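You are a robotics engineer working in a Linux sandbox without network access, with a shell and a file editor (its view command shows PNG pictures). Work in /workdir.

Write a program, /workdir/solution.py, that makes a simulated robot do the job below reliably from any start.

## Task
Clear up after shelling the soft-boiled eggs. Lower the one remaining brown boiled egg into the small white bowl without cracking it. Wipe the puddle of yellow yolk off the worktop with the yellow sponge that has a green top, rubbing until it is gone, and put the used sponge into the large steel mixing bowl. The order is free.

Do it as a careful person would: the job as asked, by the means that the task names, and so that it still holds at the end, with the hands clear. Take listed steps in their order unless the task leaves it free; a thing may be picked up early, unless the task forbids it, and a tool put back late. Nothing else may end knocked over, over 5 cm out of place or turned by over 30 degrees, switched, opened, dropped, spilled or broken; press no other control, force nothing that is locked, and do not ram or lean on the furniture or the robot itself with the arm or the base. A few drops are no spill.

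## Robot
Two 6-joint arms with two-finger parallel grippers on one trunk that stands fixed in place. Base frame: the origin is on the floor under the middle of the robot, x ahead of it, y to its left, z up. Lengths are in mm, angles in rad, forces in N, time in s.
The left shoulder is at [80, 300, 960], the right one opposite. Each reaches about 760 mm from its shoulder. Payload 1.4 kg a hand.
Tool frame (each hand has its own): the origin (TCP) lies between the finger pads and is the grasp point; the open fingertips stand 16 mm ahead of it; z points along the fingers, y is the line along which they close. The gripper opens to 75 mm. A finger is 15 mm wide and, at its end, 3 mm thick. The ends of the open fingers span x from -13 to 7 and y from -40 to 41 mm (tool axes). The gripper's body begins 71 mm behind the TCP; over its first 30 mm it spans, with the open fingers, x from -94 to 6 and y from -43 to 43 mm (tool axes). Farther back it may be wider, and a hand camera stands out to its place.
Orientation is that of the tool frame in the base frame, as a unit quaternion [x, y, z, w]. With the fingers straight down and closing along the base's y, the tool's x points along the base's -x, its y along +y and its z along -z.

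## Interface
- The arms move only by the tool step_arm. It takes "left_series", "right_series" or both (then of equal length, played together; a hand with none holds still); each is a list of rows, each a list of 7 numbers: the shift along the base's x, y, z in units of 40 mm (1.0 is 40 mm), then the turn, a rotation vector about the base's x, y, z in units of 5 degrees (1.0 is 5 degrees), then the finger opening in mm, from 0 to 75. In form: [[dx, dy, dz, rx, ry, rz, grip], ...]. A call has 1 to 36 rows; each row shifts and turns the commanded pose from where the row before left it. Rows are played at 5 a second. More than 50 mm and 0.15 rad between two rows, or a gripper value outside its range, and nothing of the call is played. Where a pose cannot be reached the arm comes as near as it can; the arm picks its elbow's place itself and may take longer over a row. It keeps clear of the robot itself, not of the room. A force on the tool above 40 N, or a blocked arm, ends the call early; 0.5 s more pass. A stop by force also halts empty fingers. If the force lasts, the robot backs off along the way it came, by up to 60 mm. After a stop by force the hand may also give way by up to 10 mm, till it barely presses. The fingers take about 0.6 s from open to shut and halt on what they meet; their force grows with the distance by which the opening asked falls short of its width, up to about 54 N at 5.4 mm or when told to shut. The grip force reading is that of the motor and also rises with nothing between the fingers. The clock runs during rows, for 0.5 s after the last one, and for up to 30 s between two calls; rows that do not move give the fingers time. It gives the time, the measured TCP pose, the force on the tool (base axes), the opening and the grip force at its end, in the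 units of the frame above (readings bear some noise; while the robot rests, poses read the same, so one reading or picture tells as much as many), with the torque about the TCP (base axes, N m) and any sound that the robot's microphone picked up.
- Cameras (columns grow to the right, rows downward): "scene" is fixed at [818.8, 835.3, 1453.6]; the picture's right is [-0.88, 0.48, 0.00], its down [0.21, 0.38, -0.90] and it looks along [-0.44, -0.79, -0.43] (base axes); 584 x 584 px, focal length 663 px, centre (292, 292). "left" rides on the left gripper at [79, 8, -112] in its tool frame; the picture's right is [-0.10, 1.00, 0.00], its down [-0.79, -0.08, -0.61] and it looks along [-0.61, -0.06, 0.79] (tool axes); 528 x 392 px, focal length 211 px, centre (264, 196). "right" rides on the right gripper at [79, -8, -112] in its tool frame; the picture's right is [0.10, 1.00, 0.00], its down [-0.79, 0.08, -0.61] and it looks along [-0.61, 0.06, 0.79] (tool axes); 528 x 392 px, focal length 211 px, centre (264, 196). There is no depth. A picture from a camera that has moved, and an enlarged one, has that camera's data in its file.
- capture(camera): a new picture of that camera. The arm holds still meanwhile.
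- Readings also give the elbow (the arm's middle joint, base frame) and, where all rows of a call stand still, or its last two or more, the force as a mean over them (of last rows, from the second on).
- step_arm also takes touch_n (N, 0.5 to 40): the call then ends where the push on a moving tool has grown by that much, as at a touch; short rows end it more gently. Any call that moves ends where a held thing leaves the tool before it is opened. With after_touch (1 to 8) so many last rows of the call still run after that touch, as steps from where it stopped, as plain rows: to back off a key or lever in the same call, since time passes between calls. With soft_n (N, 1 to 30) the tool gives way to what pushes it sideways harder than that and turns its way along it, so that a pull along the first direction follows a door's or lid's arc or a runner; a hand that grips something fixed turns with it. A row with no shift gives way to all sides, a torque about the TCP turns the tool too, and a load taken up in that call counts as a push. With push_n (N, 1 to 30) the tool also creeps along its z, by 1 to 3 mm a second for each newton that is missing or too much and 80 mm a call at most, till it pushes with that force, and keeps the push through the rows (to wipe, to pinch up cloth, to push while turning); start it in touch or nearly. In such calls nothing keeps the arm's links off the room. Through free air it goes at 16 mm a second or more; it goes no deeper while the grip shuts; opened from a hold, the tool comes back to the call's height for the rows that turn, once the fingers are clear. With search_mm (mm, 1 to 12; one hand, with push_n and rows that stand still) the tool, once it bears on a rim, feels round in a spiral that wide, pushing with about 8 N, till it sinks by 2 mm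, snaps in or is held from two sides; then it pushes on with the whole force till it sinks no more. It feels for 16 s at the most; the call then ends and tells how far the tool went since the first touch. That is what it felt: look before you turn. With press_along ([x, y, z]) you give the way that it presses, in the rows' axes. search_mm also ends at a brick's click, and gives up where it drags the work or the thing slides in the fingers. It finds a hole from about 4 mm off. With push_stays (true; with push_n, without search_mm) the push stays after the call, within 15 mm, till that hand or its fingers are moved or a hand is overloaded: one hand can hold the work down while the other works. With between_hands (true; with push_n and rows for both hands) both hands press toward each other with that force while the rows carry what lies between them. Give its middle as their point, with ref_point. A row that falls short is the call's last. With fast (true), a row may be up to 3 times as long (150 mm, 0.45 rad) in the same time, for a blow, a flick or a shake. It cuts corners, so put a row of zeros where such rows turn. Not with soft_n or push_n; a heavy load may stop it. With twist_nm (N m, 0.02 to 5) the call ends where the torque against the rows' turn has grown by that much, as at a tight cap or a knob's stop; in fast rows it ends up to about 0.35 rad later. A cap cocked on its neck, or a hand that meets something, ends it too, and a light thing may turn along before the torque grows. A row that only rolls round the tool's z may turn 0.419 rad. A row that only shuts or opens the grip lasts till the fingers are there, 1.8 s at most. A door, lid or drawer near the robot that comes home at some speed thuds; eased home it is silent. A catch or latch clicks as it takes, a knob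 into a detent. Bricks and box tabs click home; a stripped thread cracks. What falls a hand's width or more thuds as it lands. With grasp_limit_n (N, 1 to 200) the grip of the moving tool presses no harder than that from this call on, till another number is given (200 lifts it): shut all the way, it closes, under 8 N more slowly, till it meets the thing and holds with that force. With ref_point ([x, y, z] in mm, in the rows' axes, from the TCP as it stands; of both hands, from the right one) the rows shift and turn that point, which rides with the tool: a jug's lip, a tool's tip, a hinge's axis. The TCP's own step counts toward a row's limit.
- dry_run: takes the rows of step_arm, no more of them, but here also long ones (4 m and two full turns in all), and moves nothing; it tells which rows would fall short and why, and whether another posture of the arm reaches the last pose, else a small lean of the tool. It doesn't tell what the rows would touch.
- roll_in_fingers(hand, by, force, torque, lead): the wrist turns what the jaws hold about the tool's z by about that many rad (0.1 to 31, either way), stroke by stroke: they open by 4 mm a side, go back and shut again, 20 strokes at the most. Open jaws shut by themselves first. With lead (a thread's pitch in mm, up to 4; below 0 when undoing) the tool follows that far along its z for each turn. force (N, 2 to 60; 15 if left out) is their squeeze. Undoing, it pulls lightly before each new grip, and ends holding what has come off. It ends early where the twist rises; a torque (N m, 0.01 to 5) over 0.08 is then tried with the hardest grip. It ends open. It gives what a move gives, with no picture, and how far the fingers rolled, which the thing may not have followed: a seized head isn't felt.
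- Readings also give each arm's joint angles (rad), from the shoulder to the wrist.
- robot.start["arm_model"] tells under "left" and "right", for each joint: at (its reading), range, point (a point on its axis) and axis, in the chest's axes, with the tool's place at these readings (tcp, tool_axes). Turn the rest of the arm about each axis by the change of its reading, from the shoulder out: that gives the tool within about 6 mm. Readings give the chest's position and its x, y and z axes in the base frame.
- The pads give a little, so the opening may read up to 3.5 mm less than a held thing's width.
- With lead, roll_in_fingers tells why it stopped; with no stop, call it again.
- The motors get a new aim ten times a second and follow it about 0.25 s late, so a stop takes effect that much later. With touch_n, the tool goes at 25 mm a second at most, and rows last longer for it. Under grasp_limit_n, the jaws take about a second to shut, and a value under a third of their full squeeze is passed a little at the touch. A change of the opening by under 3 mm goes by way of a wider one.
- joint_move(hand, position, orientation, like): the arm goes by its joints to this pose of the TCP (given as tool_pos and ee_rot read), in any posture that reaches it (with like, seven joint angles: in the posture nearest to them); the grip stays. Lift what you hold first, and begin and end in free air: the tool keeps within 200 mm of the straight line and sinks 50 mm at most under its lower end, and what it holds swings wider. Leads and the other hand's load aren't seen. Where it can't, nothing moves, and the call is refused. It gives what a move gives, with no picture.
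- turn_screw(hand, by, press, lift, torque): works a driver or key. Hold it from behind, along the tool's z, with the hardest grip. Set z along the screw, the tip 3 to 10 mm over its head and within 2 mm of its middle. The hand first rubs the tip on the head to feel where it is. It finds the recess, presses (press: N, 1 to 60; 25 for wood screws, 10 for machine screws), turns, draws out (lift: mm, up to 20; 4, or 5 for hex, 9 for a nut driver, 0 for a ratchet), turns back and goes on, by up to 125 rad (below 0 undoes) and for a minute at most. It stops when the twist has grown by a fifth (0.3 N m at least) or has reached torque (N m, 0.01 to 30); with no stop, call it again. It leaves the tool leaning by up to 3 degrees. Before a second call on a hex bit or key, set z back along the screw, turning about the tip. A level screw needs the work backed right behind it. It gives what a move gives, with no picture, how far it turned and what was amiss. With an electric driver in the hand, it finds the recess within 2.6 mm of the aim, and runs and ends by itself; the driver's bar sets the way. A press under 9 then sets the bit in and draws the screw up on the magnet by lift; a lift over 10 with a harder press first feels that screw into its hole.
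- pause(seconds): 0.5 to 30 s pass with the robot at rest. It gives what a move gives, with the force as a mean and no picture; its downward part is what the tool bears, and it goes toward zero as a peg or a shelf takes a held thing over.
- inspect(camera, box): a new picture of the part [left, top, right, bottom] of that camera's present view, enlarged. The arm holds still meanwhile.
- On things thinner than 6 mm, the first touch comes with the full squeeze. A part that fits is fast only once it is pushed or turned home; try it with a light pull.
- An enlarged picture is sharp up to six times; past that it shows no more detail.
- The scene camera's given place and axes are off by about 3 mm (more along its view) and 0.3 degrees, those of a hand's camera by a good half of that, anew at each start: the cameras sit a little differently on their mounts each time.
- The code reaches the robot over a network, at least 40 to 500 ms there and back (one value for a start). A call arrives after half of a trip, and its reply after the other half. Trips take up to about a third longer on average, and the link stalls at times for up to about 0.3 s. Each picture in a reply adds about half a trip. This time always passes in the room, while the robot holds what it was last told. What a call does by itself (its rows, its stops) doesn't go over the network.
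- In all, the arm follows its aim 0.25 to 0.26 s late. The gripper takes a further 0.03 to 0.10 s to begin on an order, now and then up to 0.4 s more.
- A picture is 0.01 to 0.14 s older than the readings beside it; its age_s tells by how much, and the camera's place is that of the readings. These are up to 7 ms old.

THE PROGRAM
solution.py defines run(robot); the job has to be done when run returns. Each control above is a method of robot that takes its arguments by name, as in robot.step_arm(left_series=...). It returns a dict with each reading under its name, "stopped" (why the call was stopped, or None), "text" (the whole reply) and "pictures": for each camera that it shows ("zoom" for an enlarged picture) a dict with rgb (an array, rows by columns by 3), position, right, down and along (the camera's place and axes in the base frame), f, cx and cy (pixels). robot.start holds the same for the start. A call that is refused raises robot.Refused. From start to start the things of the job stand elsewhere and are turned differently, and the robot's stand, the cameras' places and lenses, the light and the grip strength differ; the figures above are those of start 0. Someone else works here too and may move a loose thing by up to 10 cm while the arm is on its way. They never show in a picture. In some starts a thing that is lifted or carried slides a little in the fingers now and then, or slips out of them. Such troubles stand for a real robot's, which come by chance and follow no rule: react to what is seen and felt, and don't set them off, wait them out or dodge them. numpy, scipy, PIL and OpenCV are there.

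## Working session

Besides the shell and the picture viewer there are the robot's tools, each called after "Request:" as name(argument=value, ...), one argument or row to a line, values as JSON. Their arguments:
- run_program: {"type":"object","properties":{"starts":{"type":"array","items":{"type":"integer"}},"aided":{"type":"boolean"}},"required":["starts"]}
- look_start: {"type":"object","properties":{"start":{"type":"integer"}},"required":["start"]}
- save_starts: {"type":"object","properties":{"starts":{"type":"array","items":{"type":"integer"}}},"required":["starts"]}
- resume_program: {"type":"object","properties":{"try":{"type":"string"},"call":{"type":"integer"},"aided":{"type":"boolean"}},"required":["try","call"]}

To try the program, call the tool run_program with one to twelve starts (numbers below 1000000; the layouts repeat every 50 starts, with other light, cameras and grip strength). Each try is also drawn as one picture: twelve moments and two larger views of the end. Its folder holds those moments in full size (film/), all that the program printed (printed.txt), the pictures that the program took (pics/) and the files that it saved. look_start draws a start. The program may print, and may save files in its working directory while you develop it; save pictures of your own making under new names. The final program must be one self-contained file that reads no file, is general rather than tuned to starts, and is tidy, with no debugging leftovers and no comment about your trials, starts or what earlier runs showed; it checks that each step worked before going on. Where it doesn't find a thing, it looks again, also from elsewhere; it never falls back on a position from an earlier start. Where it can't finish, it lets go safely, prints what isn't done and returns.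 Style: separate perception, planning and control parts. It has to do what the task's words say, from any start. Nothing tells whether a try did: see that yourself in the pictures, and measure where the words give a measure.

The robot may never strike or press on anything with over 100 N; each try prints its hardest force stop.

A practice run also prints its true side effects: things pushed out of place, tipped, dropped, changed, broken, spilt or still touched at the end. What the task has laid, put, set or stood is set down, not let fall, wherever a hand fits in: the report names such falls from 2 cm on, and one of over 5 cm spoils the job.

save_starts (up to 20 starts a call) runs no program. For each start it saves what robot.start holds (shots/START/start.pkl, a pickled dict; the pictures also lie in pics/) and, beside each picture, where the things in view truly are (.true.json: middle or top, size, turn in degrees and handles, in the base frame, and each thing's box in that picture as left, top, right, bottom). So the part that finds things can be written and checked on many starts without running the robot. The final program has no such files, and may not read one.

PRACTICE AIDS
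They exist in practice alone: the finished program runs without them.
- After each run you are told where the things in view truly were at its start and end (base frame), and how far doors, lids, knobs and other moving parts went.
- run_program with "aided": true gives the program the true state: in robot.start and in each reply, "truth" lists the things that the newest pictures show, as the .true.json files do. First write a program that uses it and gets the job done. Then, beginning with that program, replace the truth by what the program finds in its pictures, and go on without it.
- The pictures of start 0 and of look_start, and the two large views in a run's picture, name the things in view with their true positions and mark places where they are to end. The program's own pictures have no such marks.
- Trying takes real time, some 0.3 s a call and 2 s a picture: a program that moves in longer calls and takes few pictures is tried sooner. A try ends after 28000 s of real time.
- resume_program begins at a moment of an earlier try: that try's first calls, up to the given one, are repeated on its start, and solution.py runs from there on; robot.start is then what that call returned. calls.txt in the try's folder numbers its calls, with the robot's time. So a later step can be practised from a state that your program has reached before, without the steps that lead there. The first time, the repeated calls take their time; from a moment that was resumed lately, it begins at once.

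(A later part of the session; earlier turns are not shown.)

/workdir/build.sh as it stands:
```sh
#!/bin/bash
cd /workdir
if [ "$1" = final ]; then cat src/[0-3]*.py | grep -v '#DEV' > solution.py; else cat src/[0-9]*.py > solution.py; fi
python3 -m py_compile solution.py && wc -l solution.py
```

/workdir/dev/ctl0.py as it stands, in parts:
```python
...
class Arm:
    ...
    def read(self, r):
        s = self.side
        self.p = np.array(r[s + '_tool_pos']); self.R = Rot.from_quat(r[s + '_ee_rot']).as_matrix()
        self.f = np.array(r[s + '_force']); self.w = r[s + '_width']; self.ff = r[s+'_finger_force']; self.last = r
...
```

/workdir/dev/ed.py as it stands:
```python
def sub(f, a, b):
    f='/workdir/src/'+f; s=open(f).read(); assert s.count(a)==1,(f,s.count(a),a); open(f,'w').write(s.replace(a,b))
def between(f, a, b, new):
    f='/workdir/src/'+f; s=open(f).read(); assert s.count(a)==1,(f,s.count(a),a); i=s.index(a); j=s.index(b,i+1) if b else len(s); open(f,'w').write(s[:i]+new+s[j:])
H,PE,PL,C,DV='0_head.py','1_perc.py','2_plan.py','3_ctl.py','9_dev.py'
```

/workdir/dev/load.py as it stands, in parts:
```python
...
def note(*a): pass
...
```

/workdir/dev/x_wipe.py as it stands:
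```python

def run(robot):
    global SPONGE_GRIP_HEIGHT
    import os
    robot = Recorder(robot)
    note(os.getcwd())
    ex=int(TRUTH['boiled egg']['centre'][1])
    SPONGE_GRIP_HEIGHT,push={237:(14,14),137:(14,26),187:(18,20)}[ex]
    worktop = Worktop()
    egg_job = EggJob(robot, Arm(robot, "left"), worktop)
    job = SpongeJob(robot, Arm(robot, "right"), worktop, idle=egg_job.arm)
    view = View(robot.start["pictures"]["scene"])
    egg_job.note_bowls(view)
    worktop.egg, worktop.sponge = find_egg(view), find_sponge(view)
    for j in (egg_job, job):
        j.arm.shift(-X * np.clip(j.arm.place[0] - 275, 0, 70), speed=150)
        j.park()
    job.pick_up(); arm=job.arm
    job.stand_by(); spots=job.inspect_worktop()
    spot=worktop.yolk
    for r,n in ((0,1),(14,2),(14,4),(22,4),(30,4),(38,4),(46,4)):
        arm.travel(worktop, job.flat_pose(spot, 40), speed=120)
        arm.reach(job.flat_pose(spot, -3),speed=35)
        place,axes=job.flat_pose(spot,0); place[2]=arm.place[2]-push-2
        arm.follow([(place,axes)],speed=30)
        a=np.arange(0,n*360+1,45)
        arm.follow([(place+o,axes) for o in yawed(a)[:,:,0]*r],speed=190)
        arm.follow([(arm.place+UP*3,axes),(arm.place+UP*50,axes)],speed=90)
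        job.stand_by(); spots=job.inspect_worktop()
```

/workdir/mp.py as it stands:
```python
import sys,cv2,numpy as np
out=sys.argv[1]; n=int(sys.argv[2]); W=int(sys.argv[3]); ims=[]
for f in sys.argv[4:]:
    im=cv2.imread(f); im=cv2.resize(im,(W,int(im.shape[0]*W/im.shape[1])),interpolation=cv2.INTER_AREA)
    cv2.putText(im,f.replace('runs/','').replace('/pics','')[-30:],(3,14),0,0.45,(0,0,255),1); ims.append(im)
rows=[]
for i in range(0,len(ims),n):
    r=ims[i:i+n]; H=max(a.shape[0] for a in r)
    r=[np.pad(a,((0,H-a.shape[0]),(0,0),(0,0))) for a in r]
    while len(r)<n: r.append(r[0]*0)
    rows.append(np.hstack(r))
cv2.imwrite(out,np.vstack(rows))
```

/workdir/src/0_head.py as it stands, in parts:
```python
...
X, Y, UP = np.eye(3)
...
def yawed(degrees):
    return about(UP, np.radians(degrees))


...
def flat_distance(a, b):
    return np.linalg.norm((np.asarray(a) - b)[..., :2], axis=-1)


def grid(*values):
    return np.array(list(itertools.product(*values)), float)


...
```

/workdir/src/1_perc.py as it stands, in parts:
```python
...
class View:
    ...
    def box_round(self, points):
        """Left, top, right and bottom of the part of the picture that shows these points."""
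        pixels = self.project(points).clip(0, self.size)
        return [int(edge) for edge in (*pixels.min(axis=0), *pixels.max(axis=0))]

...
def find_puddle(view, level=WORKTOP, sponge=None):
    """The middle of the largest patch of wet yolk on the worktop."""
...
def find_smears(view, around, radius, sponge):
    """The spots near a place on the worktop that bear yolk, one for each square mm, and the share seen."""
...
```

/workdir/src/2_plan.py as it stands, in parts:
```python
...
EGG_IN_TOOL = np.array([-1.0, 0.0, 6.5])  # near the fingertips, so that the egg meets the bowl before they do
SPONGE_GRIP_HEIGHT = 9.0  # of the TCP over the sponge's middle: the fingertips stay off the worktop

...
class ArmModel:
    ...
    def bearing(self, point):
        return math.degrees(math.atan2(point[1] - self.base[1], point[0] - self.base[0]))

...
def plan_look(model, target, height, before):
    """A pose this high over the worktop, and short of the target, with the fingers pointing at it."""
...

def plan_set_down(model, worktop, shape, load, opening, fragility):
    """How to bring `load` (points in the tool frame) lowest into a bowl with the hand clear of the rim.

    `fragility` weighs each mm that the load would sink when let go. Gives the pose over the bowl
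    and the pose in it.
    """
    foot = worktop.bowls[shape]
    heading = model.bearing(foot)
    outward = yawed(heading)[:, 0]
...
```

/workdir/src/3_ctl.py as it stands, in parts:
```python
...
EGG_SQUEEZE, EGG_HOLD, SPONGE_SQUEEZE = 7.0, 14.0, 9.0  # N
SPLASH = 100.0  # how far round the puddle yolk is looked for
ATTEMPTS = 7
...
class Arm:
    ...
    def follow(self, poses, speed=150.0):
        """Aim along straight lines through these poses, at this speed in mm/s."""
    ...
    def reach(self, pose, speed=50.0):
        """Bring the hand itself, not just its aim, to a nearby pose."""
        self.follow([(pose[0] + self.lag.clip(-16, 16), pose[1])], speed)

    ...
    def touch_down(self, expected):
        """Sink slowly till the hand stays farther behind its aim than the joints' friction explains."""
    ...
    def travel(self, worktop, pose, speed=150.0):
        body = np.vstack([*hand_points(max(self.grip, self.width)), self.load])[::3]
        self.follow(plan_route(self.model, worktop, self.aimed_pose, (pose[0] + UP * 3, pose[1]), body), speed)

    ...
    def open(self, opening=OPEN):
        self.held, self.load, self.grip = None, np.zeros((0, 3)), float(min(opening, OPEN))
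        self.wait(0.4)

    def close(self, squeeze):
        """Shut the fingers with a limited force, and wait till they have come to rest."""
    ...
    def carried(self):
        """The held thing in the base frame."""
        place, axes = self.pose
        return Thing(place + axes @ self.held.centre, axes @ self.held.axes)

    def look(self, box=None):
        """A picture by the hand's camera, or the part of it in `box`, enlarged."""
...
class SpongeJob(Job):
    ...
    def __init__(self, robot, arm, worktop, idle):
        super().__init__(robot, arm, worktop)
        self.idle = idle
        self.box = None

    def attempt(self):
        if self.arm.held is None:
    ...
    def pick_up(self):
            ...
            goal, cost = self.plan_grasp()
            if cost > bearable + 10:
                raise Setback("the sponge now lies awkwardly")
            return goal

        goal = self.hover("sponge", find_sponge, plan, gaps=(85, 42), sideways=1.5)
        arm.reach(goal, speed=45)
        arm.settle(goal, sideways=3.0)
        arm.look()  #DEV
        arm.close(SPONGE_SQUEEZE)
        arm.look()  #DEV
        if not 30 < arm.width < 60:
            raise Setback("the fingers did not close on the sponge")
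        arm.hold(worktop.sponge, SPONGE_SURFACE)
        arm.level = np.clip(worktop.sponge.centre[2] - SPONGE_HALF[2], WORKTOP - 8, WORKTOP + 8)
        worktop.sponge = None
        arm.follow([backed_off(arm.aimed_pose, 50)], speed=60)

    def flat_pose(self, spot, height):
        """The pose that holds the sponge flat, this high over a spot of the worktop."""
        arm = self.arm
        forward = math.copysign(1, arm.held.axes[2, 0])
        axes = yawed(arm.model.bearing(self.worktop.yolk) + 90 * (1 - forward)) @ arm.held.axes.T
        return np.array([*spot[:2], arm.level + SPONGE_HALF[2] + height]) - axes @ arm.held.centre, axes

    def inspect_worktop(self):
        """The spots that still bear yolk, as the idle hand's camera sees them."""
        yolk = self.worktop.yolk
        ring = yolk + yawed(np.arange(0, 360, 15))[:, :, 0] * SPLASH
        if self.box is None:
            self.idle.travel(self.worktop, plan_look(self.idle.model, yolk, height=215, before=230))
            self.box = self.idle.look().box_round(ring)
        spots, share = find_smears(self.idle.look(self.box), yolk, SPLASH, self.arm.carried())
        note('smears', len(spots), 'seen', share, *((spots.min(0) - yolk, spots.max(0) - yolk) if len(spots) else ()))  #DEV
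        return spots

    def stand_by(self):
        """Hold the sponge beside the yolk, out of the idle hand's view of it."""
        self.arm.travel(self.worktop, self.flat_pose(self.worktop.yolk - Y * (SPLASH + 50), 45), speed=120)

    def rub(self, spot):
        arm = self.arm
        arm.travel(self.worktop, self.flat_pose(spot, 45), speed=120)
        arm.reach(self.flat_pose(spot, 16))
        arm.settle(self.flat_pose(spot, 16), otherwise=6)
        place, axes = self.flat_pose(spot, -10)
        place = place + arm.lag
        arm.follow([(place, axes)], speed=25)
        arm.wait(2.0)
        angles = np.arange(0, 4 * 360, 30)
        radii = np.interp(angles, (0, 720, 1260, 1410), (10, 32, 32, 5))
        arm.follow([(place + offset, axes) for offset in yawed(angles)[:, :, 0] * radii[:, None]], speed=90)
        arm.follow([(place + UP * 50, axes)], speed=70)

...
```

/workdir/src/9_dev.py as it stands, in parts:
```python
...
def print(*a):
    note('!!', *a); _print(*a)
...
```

View /workdir/tmp/a.png

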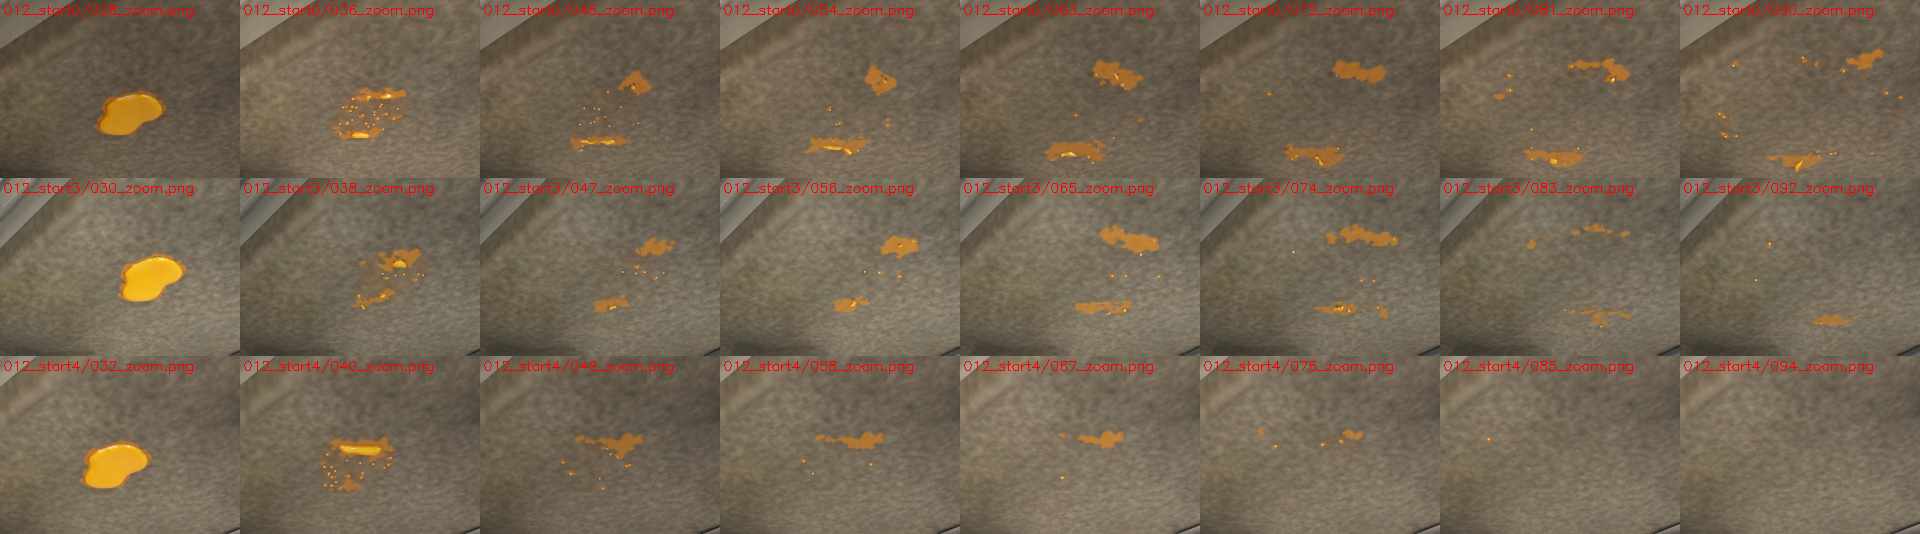

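```bash
cd /workdir && ls runs/010_start3/pics/*.png | head -22 | tr '\n' ' '; python3 mp.py tmp/a.png 6 320 $(ls runs/010_start3/pics/*.png | head -22 | tail -20); sed -n 1,200p runs/010_start3/log.txt | grep -E ' r |yolk' | head -16 | cut -c1-150
```

```text
runs/010_start3/pics/000_left.png runs/010_start3/pics/000_right.png runs/010_start3/pics/000_scene.png runs/010_start3/pics/006_scene.png runs/010_start3/pics/008_left.png runs/010_start3/pics/011_left.png runs/010_start3/pics/013_left.png runs/010_start3/pics/015_left.png runs/010_start3/pics/020_left.png runs/010_start3/pics/024_left.png runs/010_start3/pics/027_left.png runs/010_start3/pics/039_left.png runs/010_start3/pics/041_scene.png runs/010_start3/pics/042_scene.png runs/010_start3/pics/044_right.png runs/010_start3/pics/046_right.png runs/010_start3/pics/049_right.png runs/010_start3/pics/051_right.png runs/010_start3/pics/054_right.png runs/010_start3/pics/056_right.png runs/010_start3/pics/061_right.png runs/010_start3/pics/066_left.png 5 r shift<run 1 [ 277.6 -298.4  884.3] h5 t3 lag [-3  0  0] F4 w75.2 0.2 | [ 414 -122  916] y6 932.0 tool [-154  162  -30] 
7 r travel<park 8 [ 276.2 -358.8 1060.2] h-15 t15 lag [1 1 3] F4 w75.2 0.0 | [ 414 -122  916] y6 932.0 tool [-35 266 155] 
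53 r travel<look_round 10 [ 366.4  -91.2 1093. ] h34 t28 lag [3 3 0] F10 w75.2 0.1 | [ 414 -122  916] y6 932.0 tool [ 63 -52 167] 
yolk [460.8 -26.6 900. ] [442.6 -32.2 900. ]
55 r travel<sight_sponge 4 [ 361.3 -156.7 1026. ] h26 t19 lag [0 0 2] F0 w75.2 0.0 | [ 414 -122  916] y6 932.0 tool [-23   9 124] 
57 r travel<hover 4 [ 384.8 -128.2 1007.5] h7 t28 lag [ 0  0 -2] F6 w75.2 0.1 | [ 414 -122  916] y6 932.0 tool [17  3 95] 
58 r reach<hover 4 [ 396.9 -128.   964.4] h6 t29 lag [ 0  0 -5] F3 w75.2 0.0 | [ 414 -122  916] y6 932.0 tool [ 8  4 51] 
60 r reach<hover 1 [ 399.1 -129.   960.1] h6 t29 lag [-1 -1 -5] F2 w75.2 0.1 | [ 414 -122  916] y6 932.0 tool [ 7  5 46] 
62 r reach<pick_up 5 [ 409.4 -127.7  919.3] h6 t28 lag [ 0 -1 -5] F3 w75.2 0.0 | [ 414 -122  916] y6 932.0 tool [-3  5  5] 
63 r shift<close 1 [ 408.5 -128.4  919.1] h6 t28 lag [1 0 0] F5 w75.2 0.0 | [ 414 -122  916] y6 932.0 tool [-4  6  6] 
66 r wait<close<pick_up 2 [ 408.1 -127.8  919.3] h6 t28 lag [1 0 0] F2 w48.0 5.9 | [ 414 -123  916] y6 933.0 tool [-4  4  6] 
67 r wait<close<pick_up 2 [ 408.1 -127.7  919.4] h6 t28 lag [1 0 0] F1 w48.0 5.4 | [ 414 -123  916] y6 933.0 tool [-4  4  6] 
69 r pick_up<attempt 5 [ 396.  -129.8  959.4] h6 t27 lag [-2  0  7] F3 w45.2 6.4 | [ 402 -126  954] y6 971.0 tool [-3  3  8] 
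72 r travel<stand_by 8 [ 437.7 -185.2  967.1] h35 t29 lag [0 0 0] F6 w45.2 5.9 | [ 445 -180  961] y35 979.0 tool [-5  0 10] 
78 r travel<rub 9 [445.5 -15.7 969.4] h35 t29 lag [ 1 -1 -2] F9 w45.2 5.9 | [452  -6 964] y36 982.0 tool [-7  4 10] 
79 r reach<rub 4 [446.5 -16.2 938. ] h35 t29 lag [ 0 -1 -5] F2 w45.2 5.9 | [452  -6 933] y35 951.0 tool [-7  5  9] 
```

View /workdir/tmp/a.png

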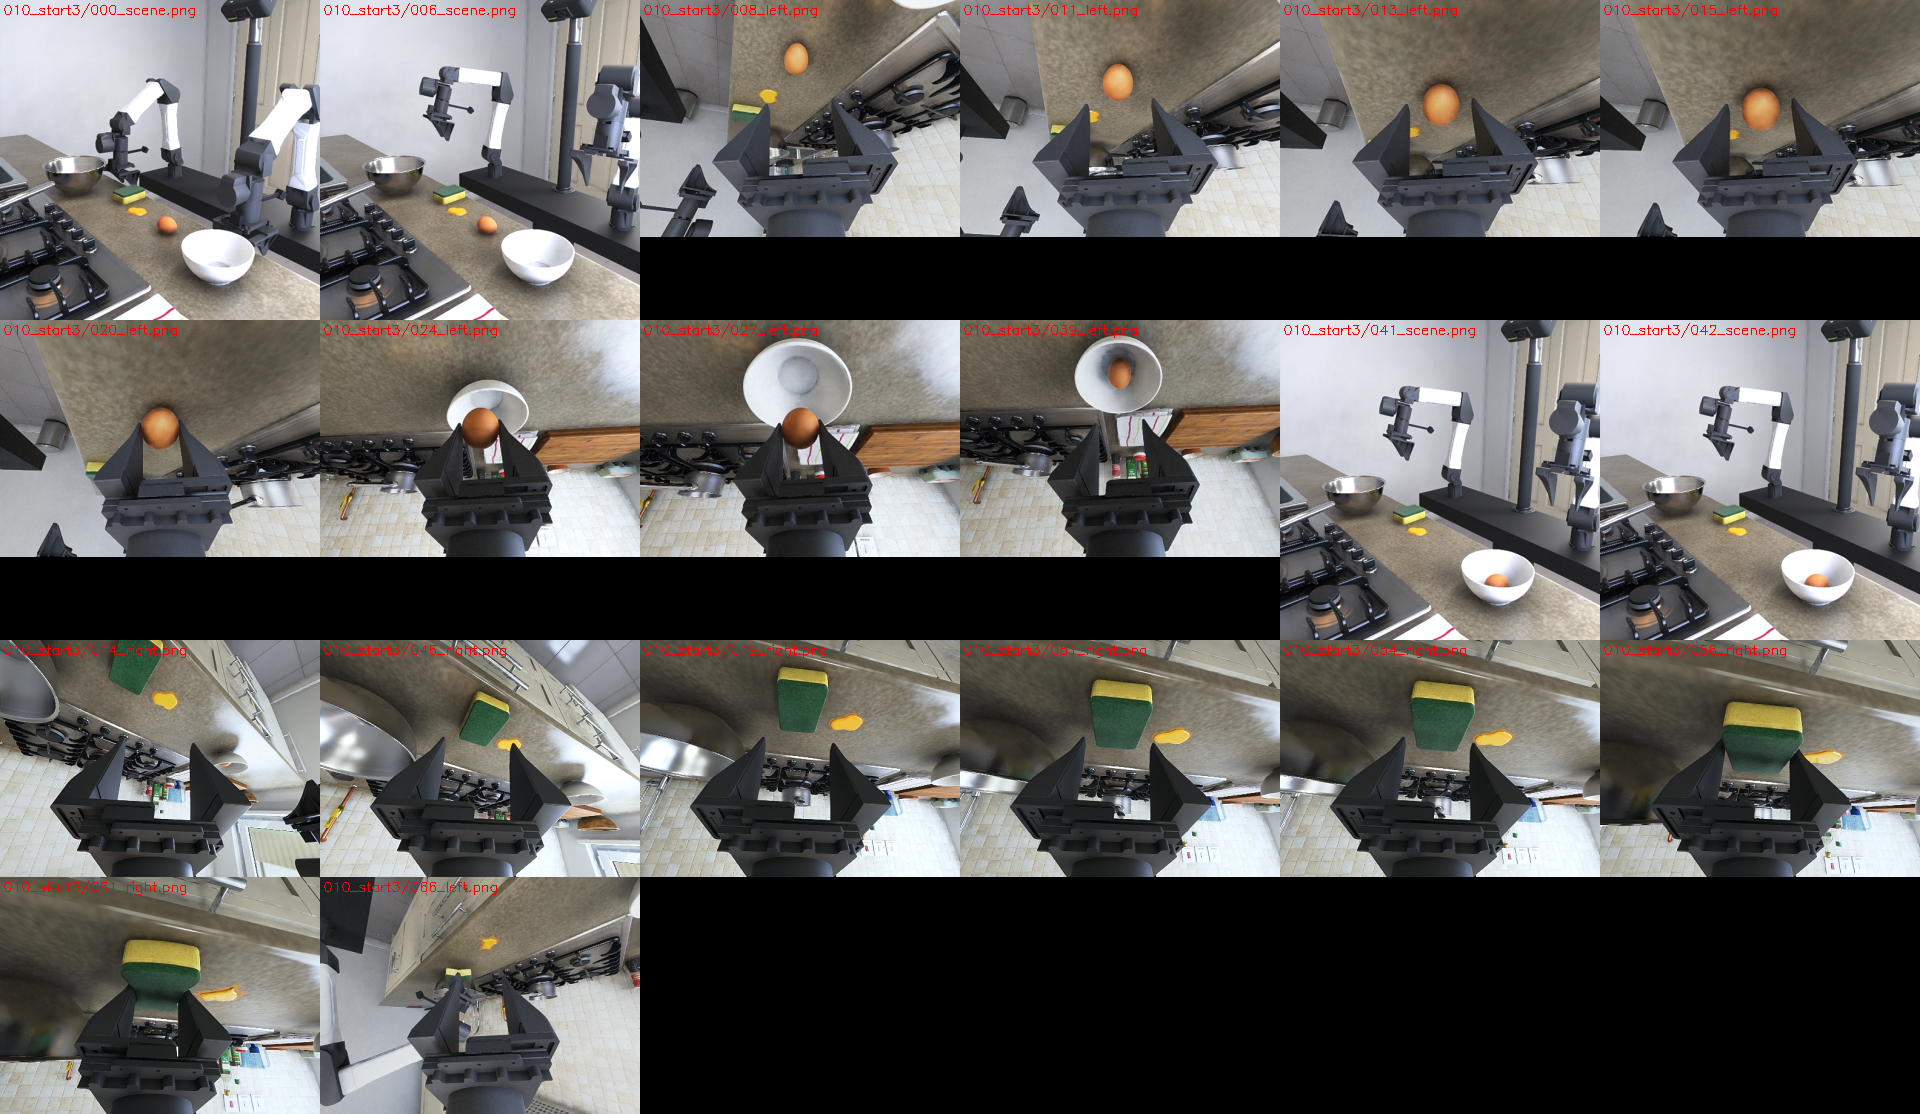

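```bash
cd /workdir && cat > tmp/e.py <<'E'
exec(open('/workdir/dev/ed.py').read())
sub(PL,'SPONGE_GRIP_HEIGHT = 9.0','SPONGE_GRIP_HEIGHT = 14.0')
sub(PL,'def plan_set_down','''def plan_strokes(spots, along, count):
    """Where to land the sponge, one stroke after another, so that it covers the most yolk that is left.

    The sponge takes up what lies under it but pushes aside what its edge meets, so it
    is lifted between strokes, and each stroke is short and runs along its length.
    """
    axes = np.column_stack([along, np.cross(UP, along)])
    cells, amounts = np.unique(np.round(spots @ axes / 4) * 4, axis=0, return_counts=True)
    amounts = np.sqrt(amounts)
    places = grid(*(np.arange(low - 12, high + 13, 4) for low, high in zip(cells.min(axis=0), cells.max(axis=0))))
    offsets = (places[:, None] - cells) / (40, 22)
    cover = np.exp(-(offsets ** 6 + 0.15 * offsets ** 2).sum(axis=-1))
    novelty, chosen = np.ones(len(places)), []
    for _ in range(count):
        best = (cover @ amounts * novelty).argmax()
        amounts *= 1 - 0.7 * cover[best]
        novelty[np.abs(places - places[best])[:, 1] < 6] *= 0.85
        chosen.append(axes @ places[best])
    return chosen


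def plan_set_down''')
between(C,'    def inspect_worktop','    def stand_by','''    def watch_yolk(self):
        """Point the idle hand's camera at the yolk. The puddle ties its picture to the wiping hand's."""
        yolk = self.worktop.yolk
        self.idle.travel(self.worktop, plan_look(self.idle.model, yolk, height=215, before=230))
        self.box = self.idle.look().box_round(yolk + yawed(np.arange(0, 360, 15))[:, :, 0] * (SPLASH + 10))
        puddle = find_puddle(self.idle.look(self.box), sponge=self.arm.carried())
        if puddle is not None and flat_distance(puddle, yolk) < 30:
            self.mismatch = puddle - yolk
        note('mismatch', puddle, self.mismatch)  #DEV

    def inspect_worktop(self):
        """The spots that still bear yolk."""
        self.stand_by()
        if self.box is None:
            self.watch_yolk()
        yolk = self.worktop.yolk + self.mismatch
        spots, share = find_smears(self.idle.look(self.box), yolk, SPLASH, self.arm.carried())
        note('smears', len(spots), 'seen', share, *((spots.min(0) - yolk, spots.max(0) - yolk) if len(spots) else ()))  #DEV
        return spots - self.mismatch

''')
sub(C,'''        self.box = None
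''','''        self.box = None
        self.mismatch = np.zeros(3)
''')
between(C,'    def rub(','def run(','''    def rub(self, spots):
        """Rub to and fro on the yolk, at one place after another."""
        arm = self.arm
        along = yawed(arm.model.bearing(self.worktop.yolk))[:, 0]
        strokes = plan_strokes(spots, along, count=6 if len(spots) > 60 else 4)
        arm.travel(self.worktop, self.flat_pose(strokes[0], 40), speed=120)
        place, axes = self.flat_pose(strokes[0], -3)
        arm.reach((place, axes), speed=40)
        arm.touch_down(place[2])
        height = arm.place[2]
        for index, stroke in enumerate(strokes):
            place = np.array([*self.flat_pose(stroke, 0)[0][:2], height - RUB_DEPTH])
            if index:
                arm.follow([(place + UP * (RUB_DEPTH + 28), axes), (place, axes)], speed=70)
            ends = [place + along * way for way in (22, -26, 30, -30, 30, -12)]
            arm.follow([(end, axes) for end in (*ends, place + UP * RUB_DEPTH, place + UP * (RUB_DEPTH + 32))])

    def wipe(self):
        for _ in range(8):
            spots = self.inspect_worktop()
            if len(spots) < 5:
                break
            self.rub(spots)
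        self.wiped = True


''')
sub(C,'SPLASH = 100.0','RUB_DEPTH = 18.0  # how far the aim lies under the rubbing hand; about 5 N\nSPLASH = 100.0')
sub(C,"        arm.look()  #DEV\n        arm.close(SPONGE_SQUEEZE)\n        arm.look()  #DEV\n","        arm.look()  #DEV\n        arm.close(SPONGE_SQUEEZE)\n")
E
python3 tmp/e.py && ./build.sh
cat > summ.py <<'E'
import sys,re,glob,os
for d in sorted(glob.glob(f'runs/{sys.argv[1]}_*'),key=lambda d:int(d.split('start')[1])):
    if len(sys.argv)>2 and d.split('start')[1] not in sys.argv[2:]: continue
    L=open(d+'/log.txt').read().split('\n'); sq=lambda s:re.sub(r'\[ ','[',re.sub(r' +',' ',s))
    print('==',d,'smears',[int(l.split()[1]) for l in L if l.startswith('smears')],[l for l in L if l.startswith('RESULT')])
    out=[]
    for l in L:
        if l.startswith(('egg held','down at','MOVED','!!','nudge','SLID')): out.append(sq(l)[:110])
        if l.startswith('set down'): w=l.split(); out.append(f'plan t{w[3][:-3]} a{w[5][:-3]} gap{w[10][:-1]}')
        if l.startswith('mismatch'): out.append('mis'+sq(l[l.rindex('['):]))
        if 'heard' in l: out.append(l.split()[0]+l[l.index('{'):])
    print('  ',' | '.join(out))
E
```

```text
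1358 solution.py
```

Request:
run_program(
  starts=[2,5,6,7,8,9],
  aided=true,
)

```text
start 2: the program ran to its end; ended at 399 s after 187 calls; force stops 0; side effects: none; picture: runs/013_start2/film.png
truly, at the start (base frame, mm): boiled egg middle [660.0, 187.0, 920.0], turned -70.0 degrees; cereal bowl middle [685.0, 425.0, 934.0], turned 9.0 degrees; sponge middle [764.0, -26.0, 916.0]; steel mixing bowl middle [668.0, -393.0, 950.0], turned 104.0 degrees
truly, at the end (base frame, mm): boiled egg middle [692.0, 430.0, 928.0], turned -2.0 degrees; cereal bowl middle [685.0, 425.0, 934.0], turned 9.0 degrees; sponge middle [678.0, -397.0, 927.0]; steel mixing bowl middle [669.0, -393.0, 950.0], turned 104.0 degrees
truly, parts that move: back left burner knob turns from 0 (shut) to 150 (open) degrees: 0 at the start, 0 to 0 on the way, 0 at the end; front left burner knob turns from 0 (shut) to 150 (open) degrees: 0 at the start, 0 to 0 on the way, 0 at the end; middle burner knob turns from 0 (shut) to 150 (open) degrees: 0 at the start, 0 to 0 on the way, 0 at the end; front right burner knob turns from 0 (shut) to 150 (open) degrees: 0 at the start, 0 to 0 on the way, 0 at the end; back right burner knob turns from 0 (shut) to 150 (open) degrees: 0 at the start, 0 to 0 on the way, 0 at the end; top wide unit pan drawer slides from 0 (shut) to 660 (open) mm: 0 at the start, 0 to 0 on the way, 0 at the end; second narrow unit drawer slides from 0 (shut) to 660 (open) mm: 0 at the start, 0 to 0 on the way, 0 at the end
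Trying again: the sponge is no longer in view
RESULT True True True

start 5: the program ran to its end; ended at 153 s after 95 calls; force stops 0; side effects: none; picture: runs/013_start5/film.png
truly, at the start (base frame, mm): boiled egg middle [510.0, 137.0, 920.0], turned -70.0 degrees; cereal bowl middle [553.0, 389.0, 934.0], turned 128.0 degrees; sponge middle [611.0, -117.0, 916.0]; steel mixing bowl middle [545.0, -343.0, 950.0], turned -170.0 degrees; back right burner knob middle [719.0, -167.0, 916.0], turned to 0.0 degrees (shut 0.0, open 150.0)
truly, at the end (base frame, mm): boiled egg middle [557.0, 393.0, 928.0], turned -2.0 degrees; cereal bowl middle [553.0, 389.0, 934.0], turned 128.0 degrees; sponge middle [540.0, -347.0, 925.0]; steel mixing bowl middle [545.0, -343.0, 950.0], turned -171.0 degrees
truly, parts that move: back right burner knob turns from 0 (shut) to 150 (open) degrees: 0 at the start, 0 to 0 on the way, 0 at the end; back left burner knob turns from 0 (shut) to 150 (open) degrees: 0 at the start, 0 to 0 on the way, 0 at the end; front left burner knob turns from 0 (shut) to 150 (open) degrees: 0 at the start, 0 to 0 on the way, 0 at the end; middle burner knob turns from 0 (shut) to 150 (open) degrees: 0 at the start, 0 to 0 on the way, 0 at the end; front right burner knob turns from 0 (shut) to 150 (open) degrees: 0 at the start, 0 to 0 on the way, 0 at the end; top narrow unit drawer slides from 0 (shut) to 660 (open) mm: 0 at the start, 0 to 0 on the way, 0 at the end; top wide unit pan drawer slides from 0 (shut) to 660 (open) mm: 0 at the start, 0 to 0 on the way, 0 at the end; second narrow unit drawer slides from 0 (shut) to 660 (open) mm: 0 at the start, 0 to 0 on the way, 0 at the end
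RESULT True True True

start 6: the program ran to its end; ended at 424 s after 300 calls; force stops 0; side effects: boiled egg is still touched; picture: runs/013_start6/film.png
truly, at the start (base frame, mm): boiled egg middle [610.0, 137.0, 920.0], turned -70.0 degrees; cereal bowl middle [686.0, 297.0, 934.0], turned 177.0 degrees; sponge middle [726.0, -78.0, 916.0]; steel mixing bowl middle [636.0, -348.0, 950.0], turned -11.0 degrees; back right burner knob middle [819.0, -167.0, 916.0], turned to 0.0 degrees (shut 0.0, open 150.0)
truly, at the end (base frame, mm): boiled egg middle [418.0, 90.0, 1110.0], turned -131.0 degrees; cereal bowl middle [686.0, 297.0, 934.0], turned 177.0 degrees; sponge middle [633.0, -351.0, 925.0]; steel mixing bowl middle [636.0, -348.0, 950.0], turned -11.0 degrees
truly, parts that move: back right burner knob turns from 0 (shut) to 150 (open) degrees: 0 at the start, 0 to 0 on the way, 0 at the end; back left burner knob turns from 0 (shut) to 150 (open) degrees: 0 at the start, 0 to 0 on the way, 0 at the end; front left burner knob turns from 0 (shut) to 150 (open) degrees: 0 at the start, 0 to 0 on the way, 0 at the end; middle burner knob turns from 0 (shut) to 150 (open) degrees: 0 at the start, 0 to 0 on the way, 0 at the end; front right burner knob turns from 0 (shut) to 150 (open) degrees: 0 at the start, 0 to 0 on the way, 0 at the end; top wide unit pan drawer slides from 0 (shut) to 660 (open) mm: 0 at the start, 0 to 0 on the way, 0 at the end; second narrow unit drawer slides from 0 (shut) to 660 (open) mm: 0 at the start, 0 to 0 on the way, 0 at the end
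Trying again: the white bowl is not under the hand
Trying again: the white bowl is not under the hand
Trying again: the white bowl is not under the hand
Trying again: the white bowl is not under the hand
Trying again: the white bowl is not under the hand
Trying again: the white bowl is not under the hand
Trying again: the white bowl is not under the hand
Trying again: the sponge is no longer in view
RESULT False True True

start 7: the program ran to its end; ended at 224 s after 132 calls; force stops 0; side effects: none; picture: runs/013_start7/film.png
truly, at the start (base frame, mm): boiled egg middle [560.0, 187.0, 920.0], turned -70.0 degrees; cereal bowl middle [570.0, 439.0, 934.0], turned -26.0 degrees; sponge middle [520.0, -152.0, 916.0]; steel mixing bowl middle [588.0, -400.0, 950.0], turned 109.0 degrees; back left burner knob middle [769.0, 147.0, 916.0], turned to 0.0 degrees (shut 0.0, open 150.0); back right burner knob middle [769.0, -117.0, 916.0], turned to 0.0 degrees (shut 0.0, open 150.0); front left burner knob middle [769.0, 81.0, 916.0], turned to 0.0 degrees (shut 0.0, open 150.0); top narrow unit drawer middle [790.0, 475.0, 778.0], slid to 0.0 (shut 0.0, open 660.0); front right burner knob middle [769.0, -51.0, 916.0], turned to 0.0 degrees (shut 0.0, open 150.0)
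truly, at the end (base frame, mm): boiled egg middle [584.0, 431.0, 928.0], turned 90.0 degrees; cereal bowl middle [570.0, 439.0, 934.0], turned -26.0 degrees; sponge middle [585.0, -402.0, 925.0]; steel mixing bowl middle [588.0, -400.0, 950.0], turned 109.0 degrees
truly, parts that move: back left burner knob turns from 0 (shut) to 150 (open) degrees: 0 at the start, 0 to 0 on the way, 0 at the end; back right burner knob turns from 0 (shut) to 150 (open) degrees: 0 at the start, 0 to 0 on the way, 0 at the end; front left burner knob turns from 0 (shut) to 150 (open) degrees: 0 at the start, 0 to 0 on the way, 0 at the end; top narrow unit drawer slides from 0 (shut) to 660 (open) mm: 0 at the start, 0 to 0 on the way, 0 at the end; front right burner knob turns from 0 (shut) to 150 (open) degrees: 0 at the start, 0 to 0 on the way, 0 at the end; middle burner knob turns from 0 (shut) to 150 (open) degrees: 0 at the start, 0 to 0 on the way, 0 at the end; top wide unit pan drawer slides from 0 (shut) to 660 (open) mm: 0 at the start, 0 to 0 on the way, 0 at the end
RESULT True True True

start 8: the program ran to its end; ended at 322 s after 164 calls; force stops 0; side effects: none; picture: runs/013_start8/film.png
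truly, at the start (base frame, mm): boiled egg middle [610.0, 137.0, 920.0], turned -70.0 degrees; cereal bowl middle [588.0, 308.0, 934.0], turned 103.0 degrees; sponge middle [639.0, -127.0, 916.0]; steel mixing bowl middle [640.0, -361.0, 950.0], turned -133.0 degrees; back right burner knob middle [819.0, -167.0, 916.0], turned to 0.0 degrees (shut 0.0, open 150.0)
truly, at the end (base frame, mm): boiled egg middle [592.0, 311.0, 928.0], turned -28.0 degrees; cereal bowl middle [588.0, 308.0, 934.0], turned 103.0 degrees; sponge middle [638.0, -364.0, 924.0]; steel mixing bowl middle [640.0, -361.0, 950.0], turned -133.0 degrees
truly, parts that move: back right burner knob turns from 0 (shut) to 150 (open) degrees: 0 at the start, 0 to 0 on the way, 0 at the end; back left burner knob turns from 0 (shut) to 150 (open) degrees: 0 at the start, 0 to 0 on the way, 0 at the end; front left burner knob turns from 0 (shut) to 150 (open) degrees: 0 at the start, 0 to 0 on the way, 0 at the end; middle burner knob turns from 0 (shut) to 150 (open) degrees: 0 at the start, 0 to 0 on the way, 0 at the end; front right burner knob turns from 0 (shut) to 150 (open) degrees: 0 at the start, 0 to 0 on the way, 0 at the end; top wide unit pan drawer slides from 0 (shut) to 660 (open) mm: 0 at the start, 0 to 0 on the way, 0 at the end; top narrow unit drawer slides from 0 (shut) to 660 (open) mm: 0 at the start, 0 to 0 on the way, 0 at the end; second narrow unit drawer slides from 0 (shut) to 660 (open) mm: 0 at the start, 0 to 0 on the way, 0 at the end
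RESULT True True True

start 9: the program ran to its end; ended at 322 s after 267 calls; force stops 0; side effects: sponge was dropped, not set down; sponge was let fall 18 cm into its place; picture: runs/013_start9/film.png
truly, at the start (base frame, mm): boiled egg middle [560.0, 87.0, 920.0], turned -70.0 degrees; cereal bowl middle [533.0, 336.0, 934.0], turned 155.0 degrees; sponge middle [659.0, -180.0, 916.0]; steel mixing bowl middle [575.0, -443.0, 950.0], turned -126.0 degrees; back right burner knob middle [769.0, -217.0, 916.0], turned to 0.0 degrees (shut 0.0, open 150.0); front right burner knob middle [769.0, -151.0, 916.0], turned to 0.0 degrees (shut 0.0, open 150.0); top wide unit pan drawer middle [786.0, -185.0, 775.0], slid to 0.0 (shut 0.0, open 660.0); middle burner knob middle [769.0, -85.0, 916.0], turned to 0.0 degrees (shut 0.0, open 150.0)
truly, at the end (base frame, mm): boiled egg middle [545.0, 338.0, 928.0], turned -5.0 degrees; cereal bowl middle [533.0, 336.0, 934.0], turned 155.0 degrees; sponge middle [488.0, 33.0, 916.0]; steel mixing bowl middle [575.0, -443.0, 950.0], turned -126.0 degrees
truly, parts that move: back right burner knob turns from 0 (shut) to 150 (open) degrees: 0 at the start, 0 to 0 on the way, 0 at the end; front right burner knob turns from 0 (shut) to 150 (open) degrees: 0 at the start, 0 to 0 on the way, 0 at the end; top wide unit pan drawer slides from 0 (shut) to 660 (open) mm: 0 at the start, 0 to 0 on the way, 0 at the end; middle burner knob turns from 0 (shut) to 150 (open) degrees: 0 at the start, 0 to 0 on the way, 0 at the end; back left burner knob turns from 0 (shut) to 150 (open) degrees: 0 at the start, 0 to 0 on the way, 0 at the end; front left burner knob turns from 0 (shut) to 150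 (open) degrees: 0 at the start, 0 to 0 on the way, 0 at the end; top narrow unit drawer slides from 0 (shut) to 660 (open) mm: 0 at the start, 0 to 0 on the way, 0 at the end; second narrow unit drawer slides from 0 (shut) to 660 (open) mm: 0 at the start, 0 to 0 on the way, 0 at the end
Trying again: the steel bowl could not be made out
Trying again: the sponge is not to be seen in the bowl
Trying again: the sponge does not keep still
Trying again: the sponge does not keep still
Trying again: the sponge does not keep still
Trying again: the sponge does not keep still
Trying again: the sponge does not keep still
RESULT True True False
```

```bash
cd /workdir; python3 summ.py 013
```

```text
== runs/013_start2 smears [6625, 275, 64, 39, 22, 22, 0] ['RESULT True True True']
   egg held [-2.9 -1.2 19.3] | plan t46 a4 gap7.0 | down at [3.7 1.7 1.8] | nudge 98.78 (70, -80) 15.00 [-117.5 -40. 0. ] 0.00 | !! Trying again: the sponge is no longer in view | nudge 3.99 (52, 0) 30.00 [-0. 0. 0.] -45.00 | mis[4.2 -17.1 0. ] | plan t48 a8 gap12.9 | down at [1.2 -0.3 -10.7]
== runs/013_start5 smears [2700, 0] ['RESULT True True True']
   egg held [-4.3 1.6 9.3] | plan t24 a0 gap18.7 | down at [1.9 0.4 2.6] | mis[3. -5.7 0. ] | plan t30 a-8 gap16.0 | down at [0.4 -0.2 -5.1]
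== runs/013_start6 smears [3963, 232, 21, 0] ['RESULT False True True']
   egg held [0.9 0.4 6.5] | plan t48 a8 gap5.8 | plan t50 a8 gap4.6 | plan t50 a8 gap4.6 | !! Trying again: the white bowl is not under the hand | plan t48 a8 gap6.4 | plan t48 a8 gap6.4 | plan t48 a8 gap6.4 | !! Trying again: the white bowl is not under the hand | plan t48 a8 gap6.6 | plan t48 a8 gap6.6 | plan t48 a8 gap6.6 | !! Trying again: the white bowl is not under the hand | plan t48 a8 gap6.9 | plan t48 a8 gap6.9 | plan t48 a8 gap6.9 | !! Trying again: the white bowl is not under the hand | plan t48 a8 gap7.0 | plan t48 a8 gap7.0 | plan t48 a8 gap7.0 | !! Trying again: the white bowl is not under the hand | plan t48 a8 gap7.0 | plan t48 a8 gap7.0 | plan t48 a8 gap7.0 | !! Trying again: the white bowl is not under the hand | plan t48 a4 gap5.6 | plan t48 a4 gap5.6 | plan t48 a4 gap5.6 | !! Trying again: the white bowl is not under the hand | nudge 7.48 (55, 80) -15.00 [-124.6 -40. 0. ] 0.00 | !! Trying again: the sponge is no longer in view | mis[-11.2 -0. 0. ] | plan t40 a-12 gap12.5 | down at [3.7 0.2 -10.6]
== runs/013_start7 smears [2632, 98, 22, 0] ['RESULT True True True']
   egg held [-0.2 0.8 10.2] | plan t32 a0 gap16.5 | down at [3.5 1. 1.8] | nudge 1.91 (25, 0) 30.00 [-0. 0. 0.] -60.00 | mis[0.1 2.5 0. ] | plan t34 a-16 gap17.6 | down at [1.3 -1.2 -12. ]
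== runs/013_start8 smears [3463, 83, 41, 25, 21, 27, 0] ['RESULT True True True']
   egg held [0.7 0.3 10.1] | plan t32 a0 gap16.0 | down at [4.1 0.5 0.1] | mis[-0.2 -4.8 0. ] | plan t42 a-12 gap12.7 | down at [2.6 -0.5 -6.5]
== runs/013_start9 smears [2636, 54, 0] ['RESULT True True False']
   egg held [1.5 -0.6 8.5] | plan t32 a0 gap17.1 | down at [6.4 1.4 -1.8] | nudge 3.31 (44, 0) -15.00 [-27.9 0. 0. ] 45.00 | mis[-12.7 1.5 0. ] | !! Trying again: the steel bowl could not be made out | plan t60 a-24 gap13.7 | plan t60 a-24 gap8.4 | plan t60 a-24 gap13.7 | down at [-243.4 -47.6 135.8] | 247{'heard': 'thud'} | !! Trying again: the sponge is not to be seen in the bowl | !! Trying again: the sponge does not keep still | !! Trying again: the sponge does not keep still | !! Trying again: the sponge does not keep still | !! Trying again: the sponge does not keep still | !! Trying again: the sponge does not keep still
```

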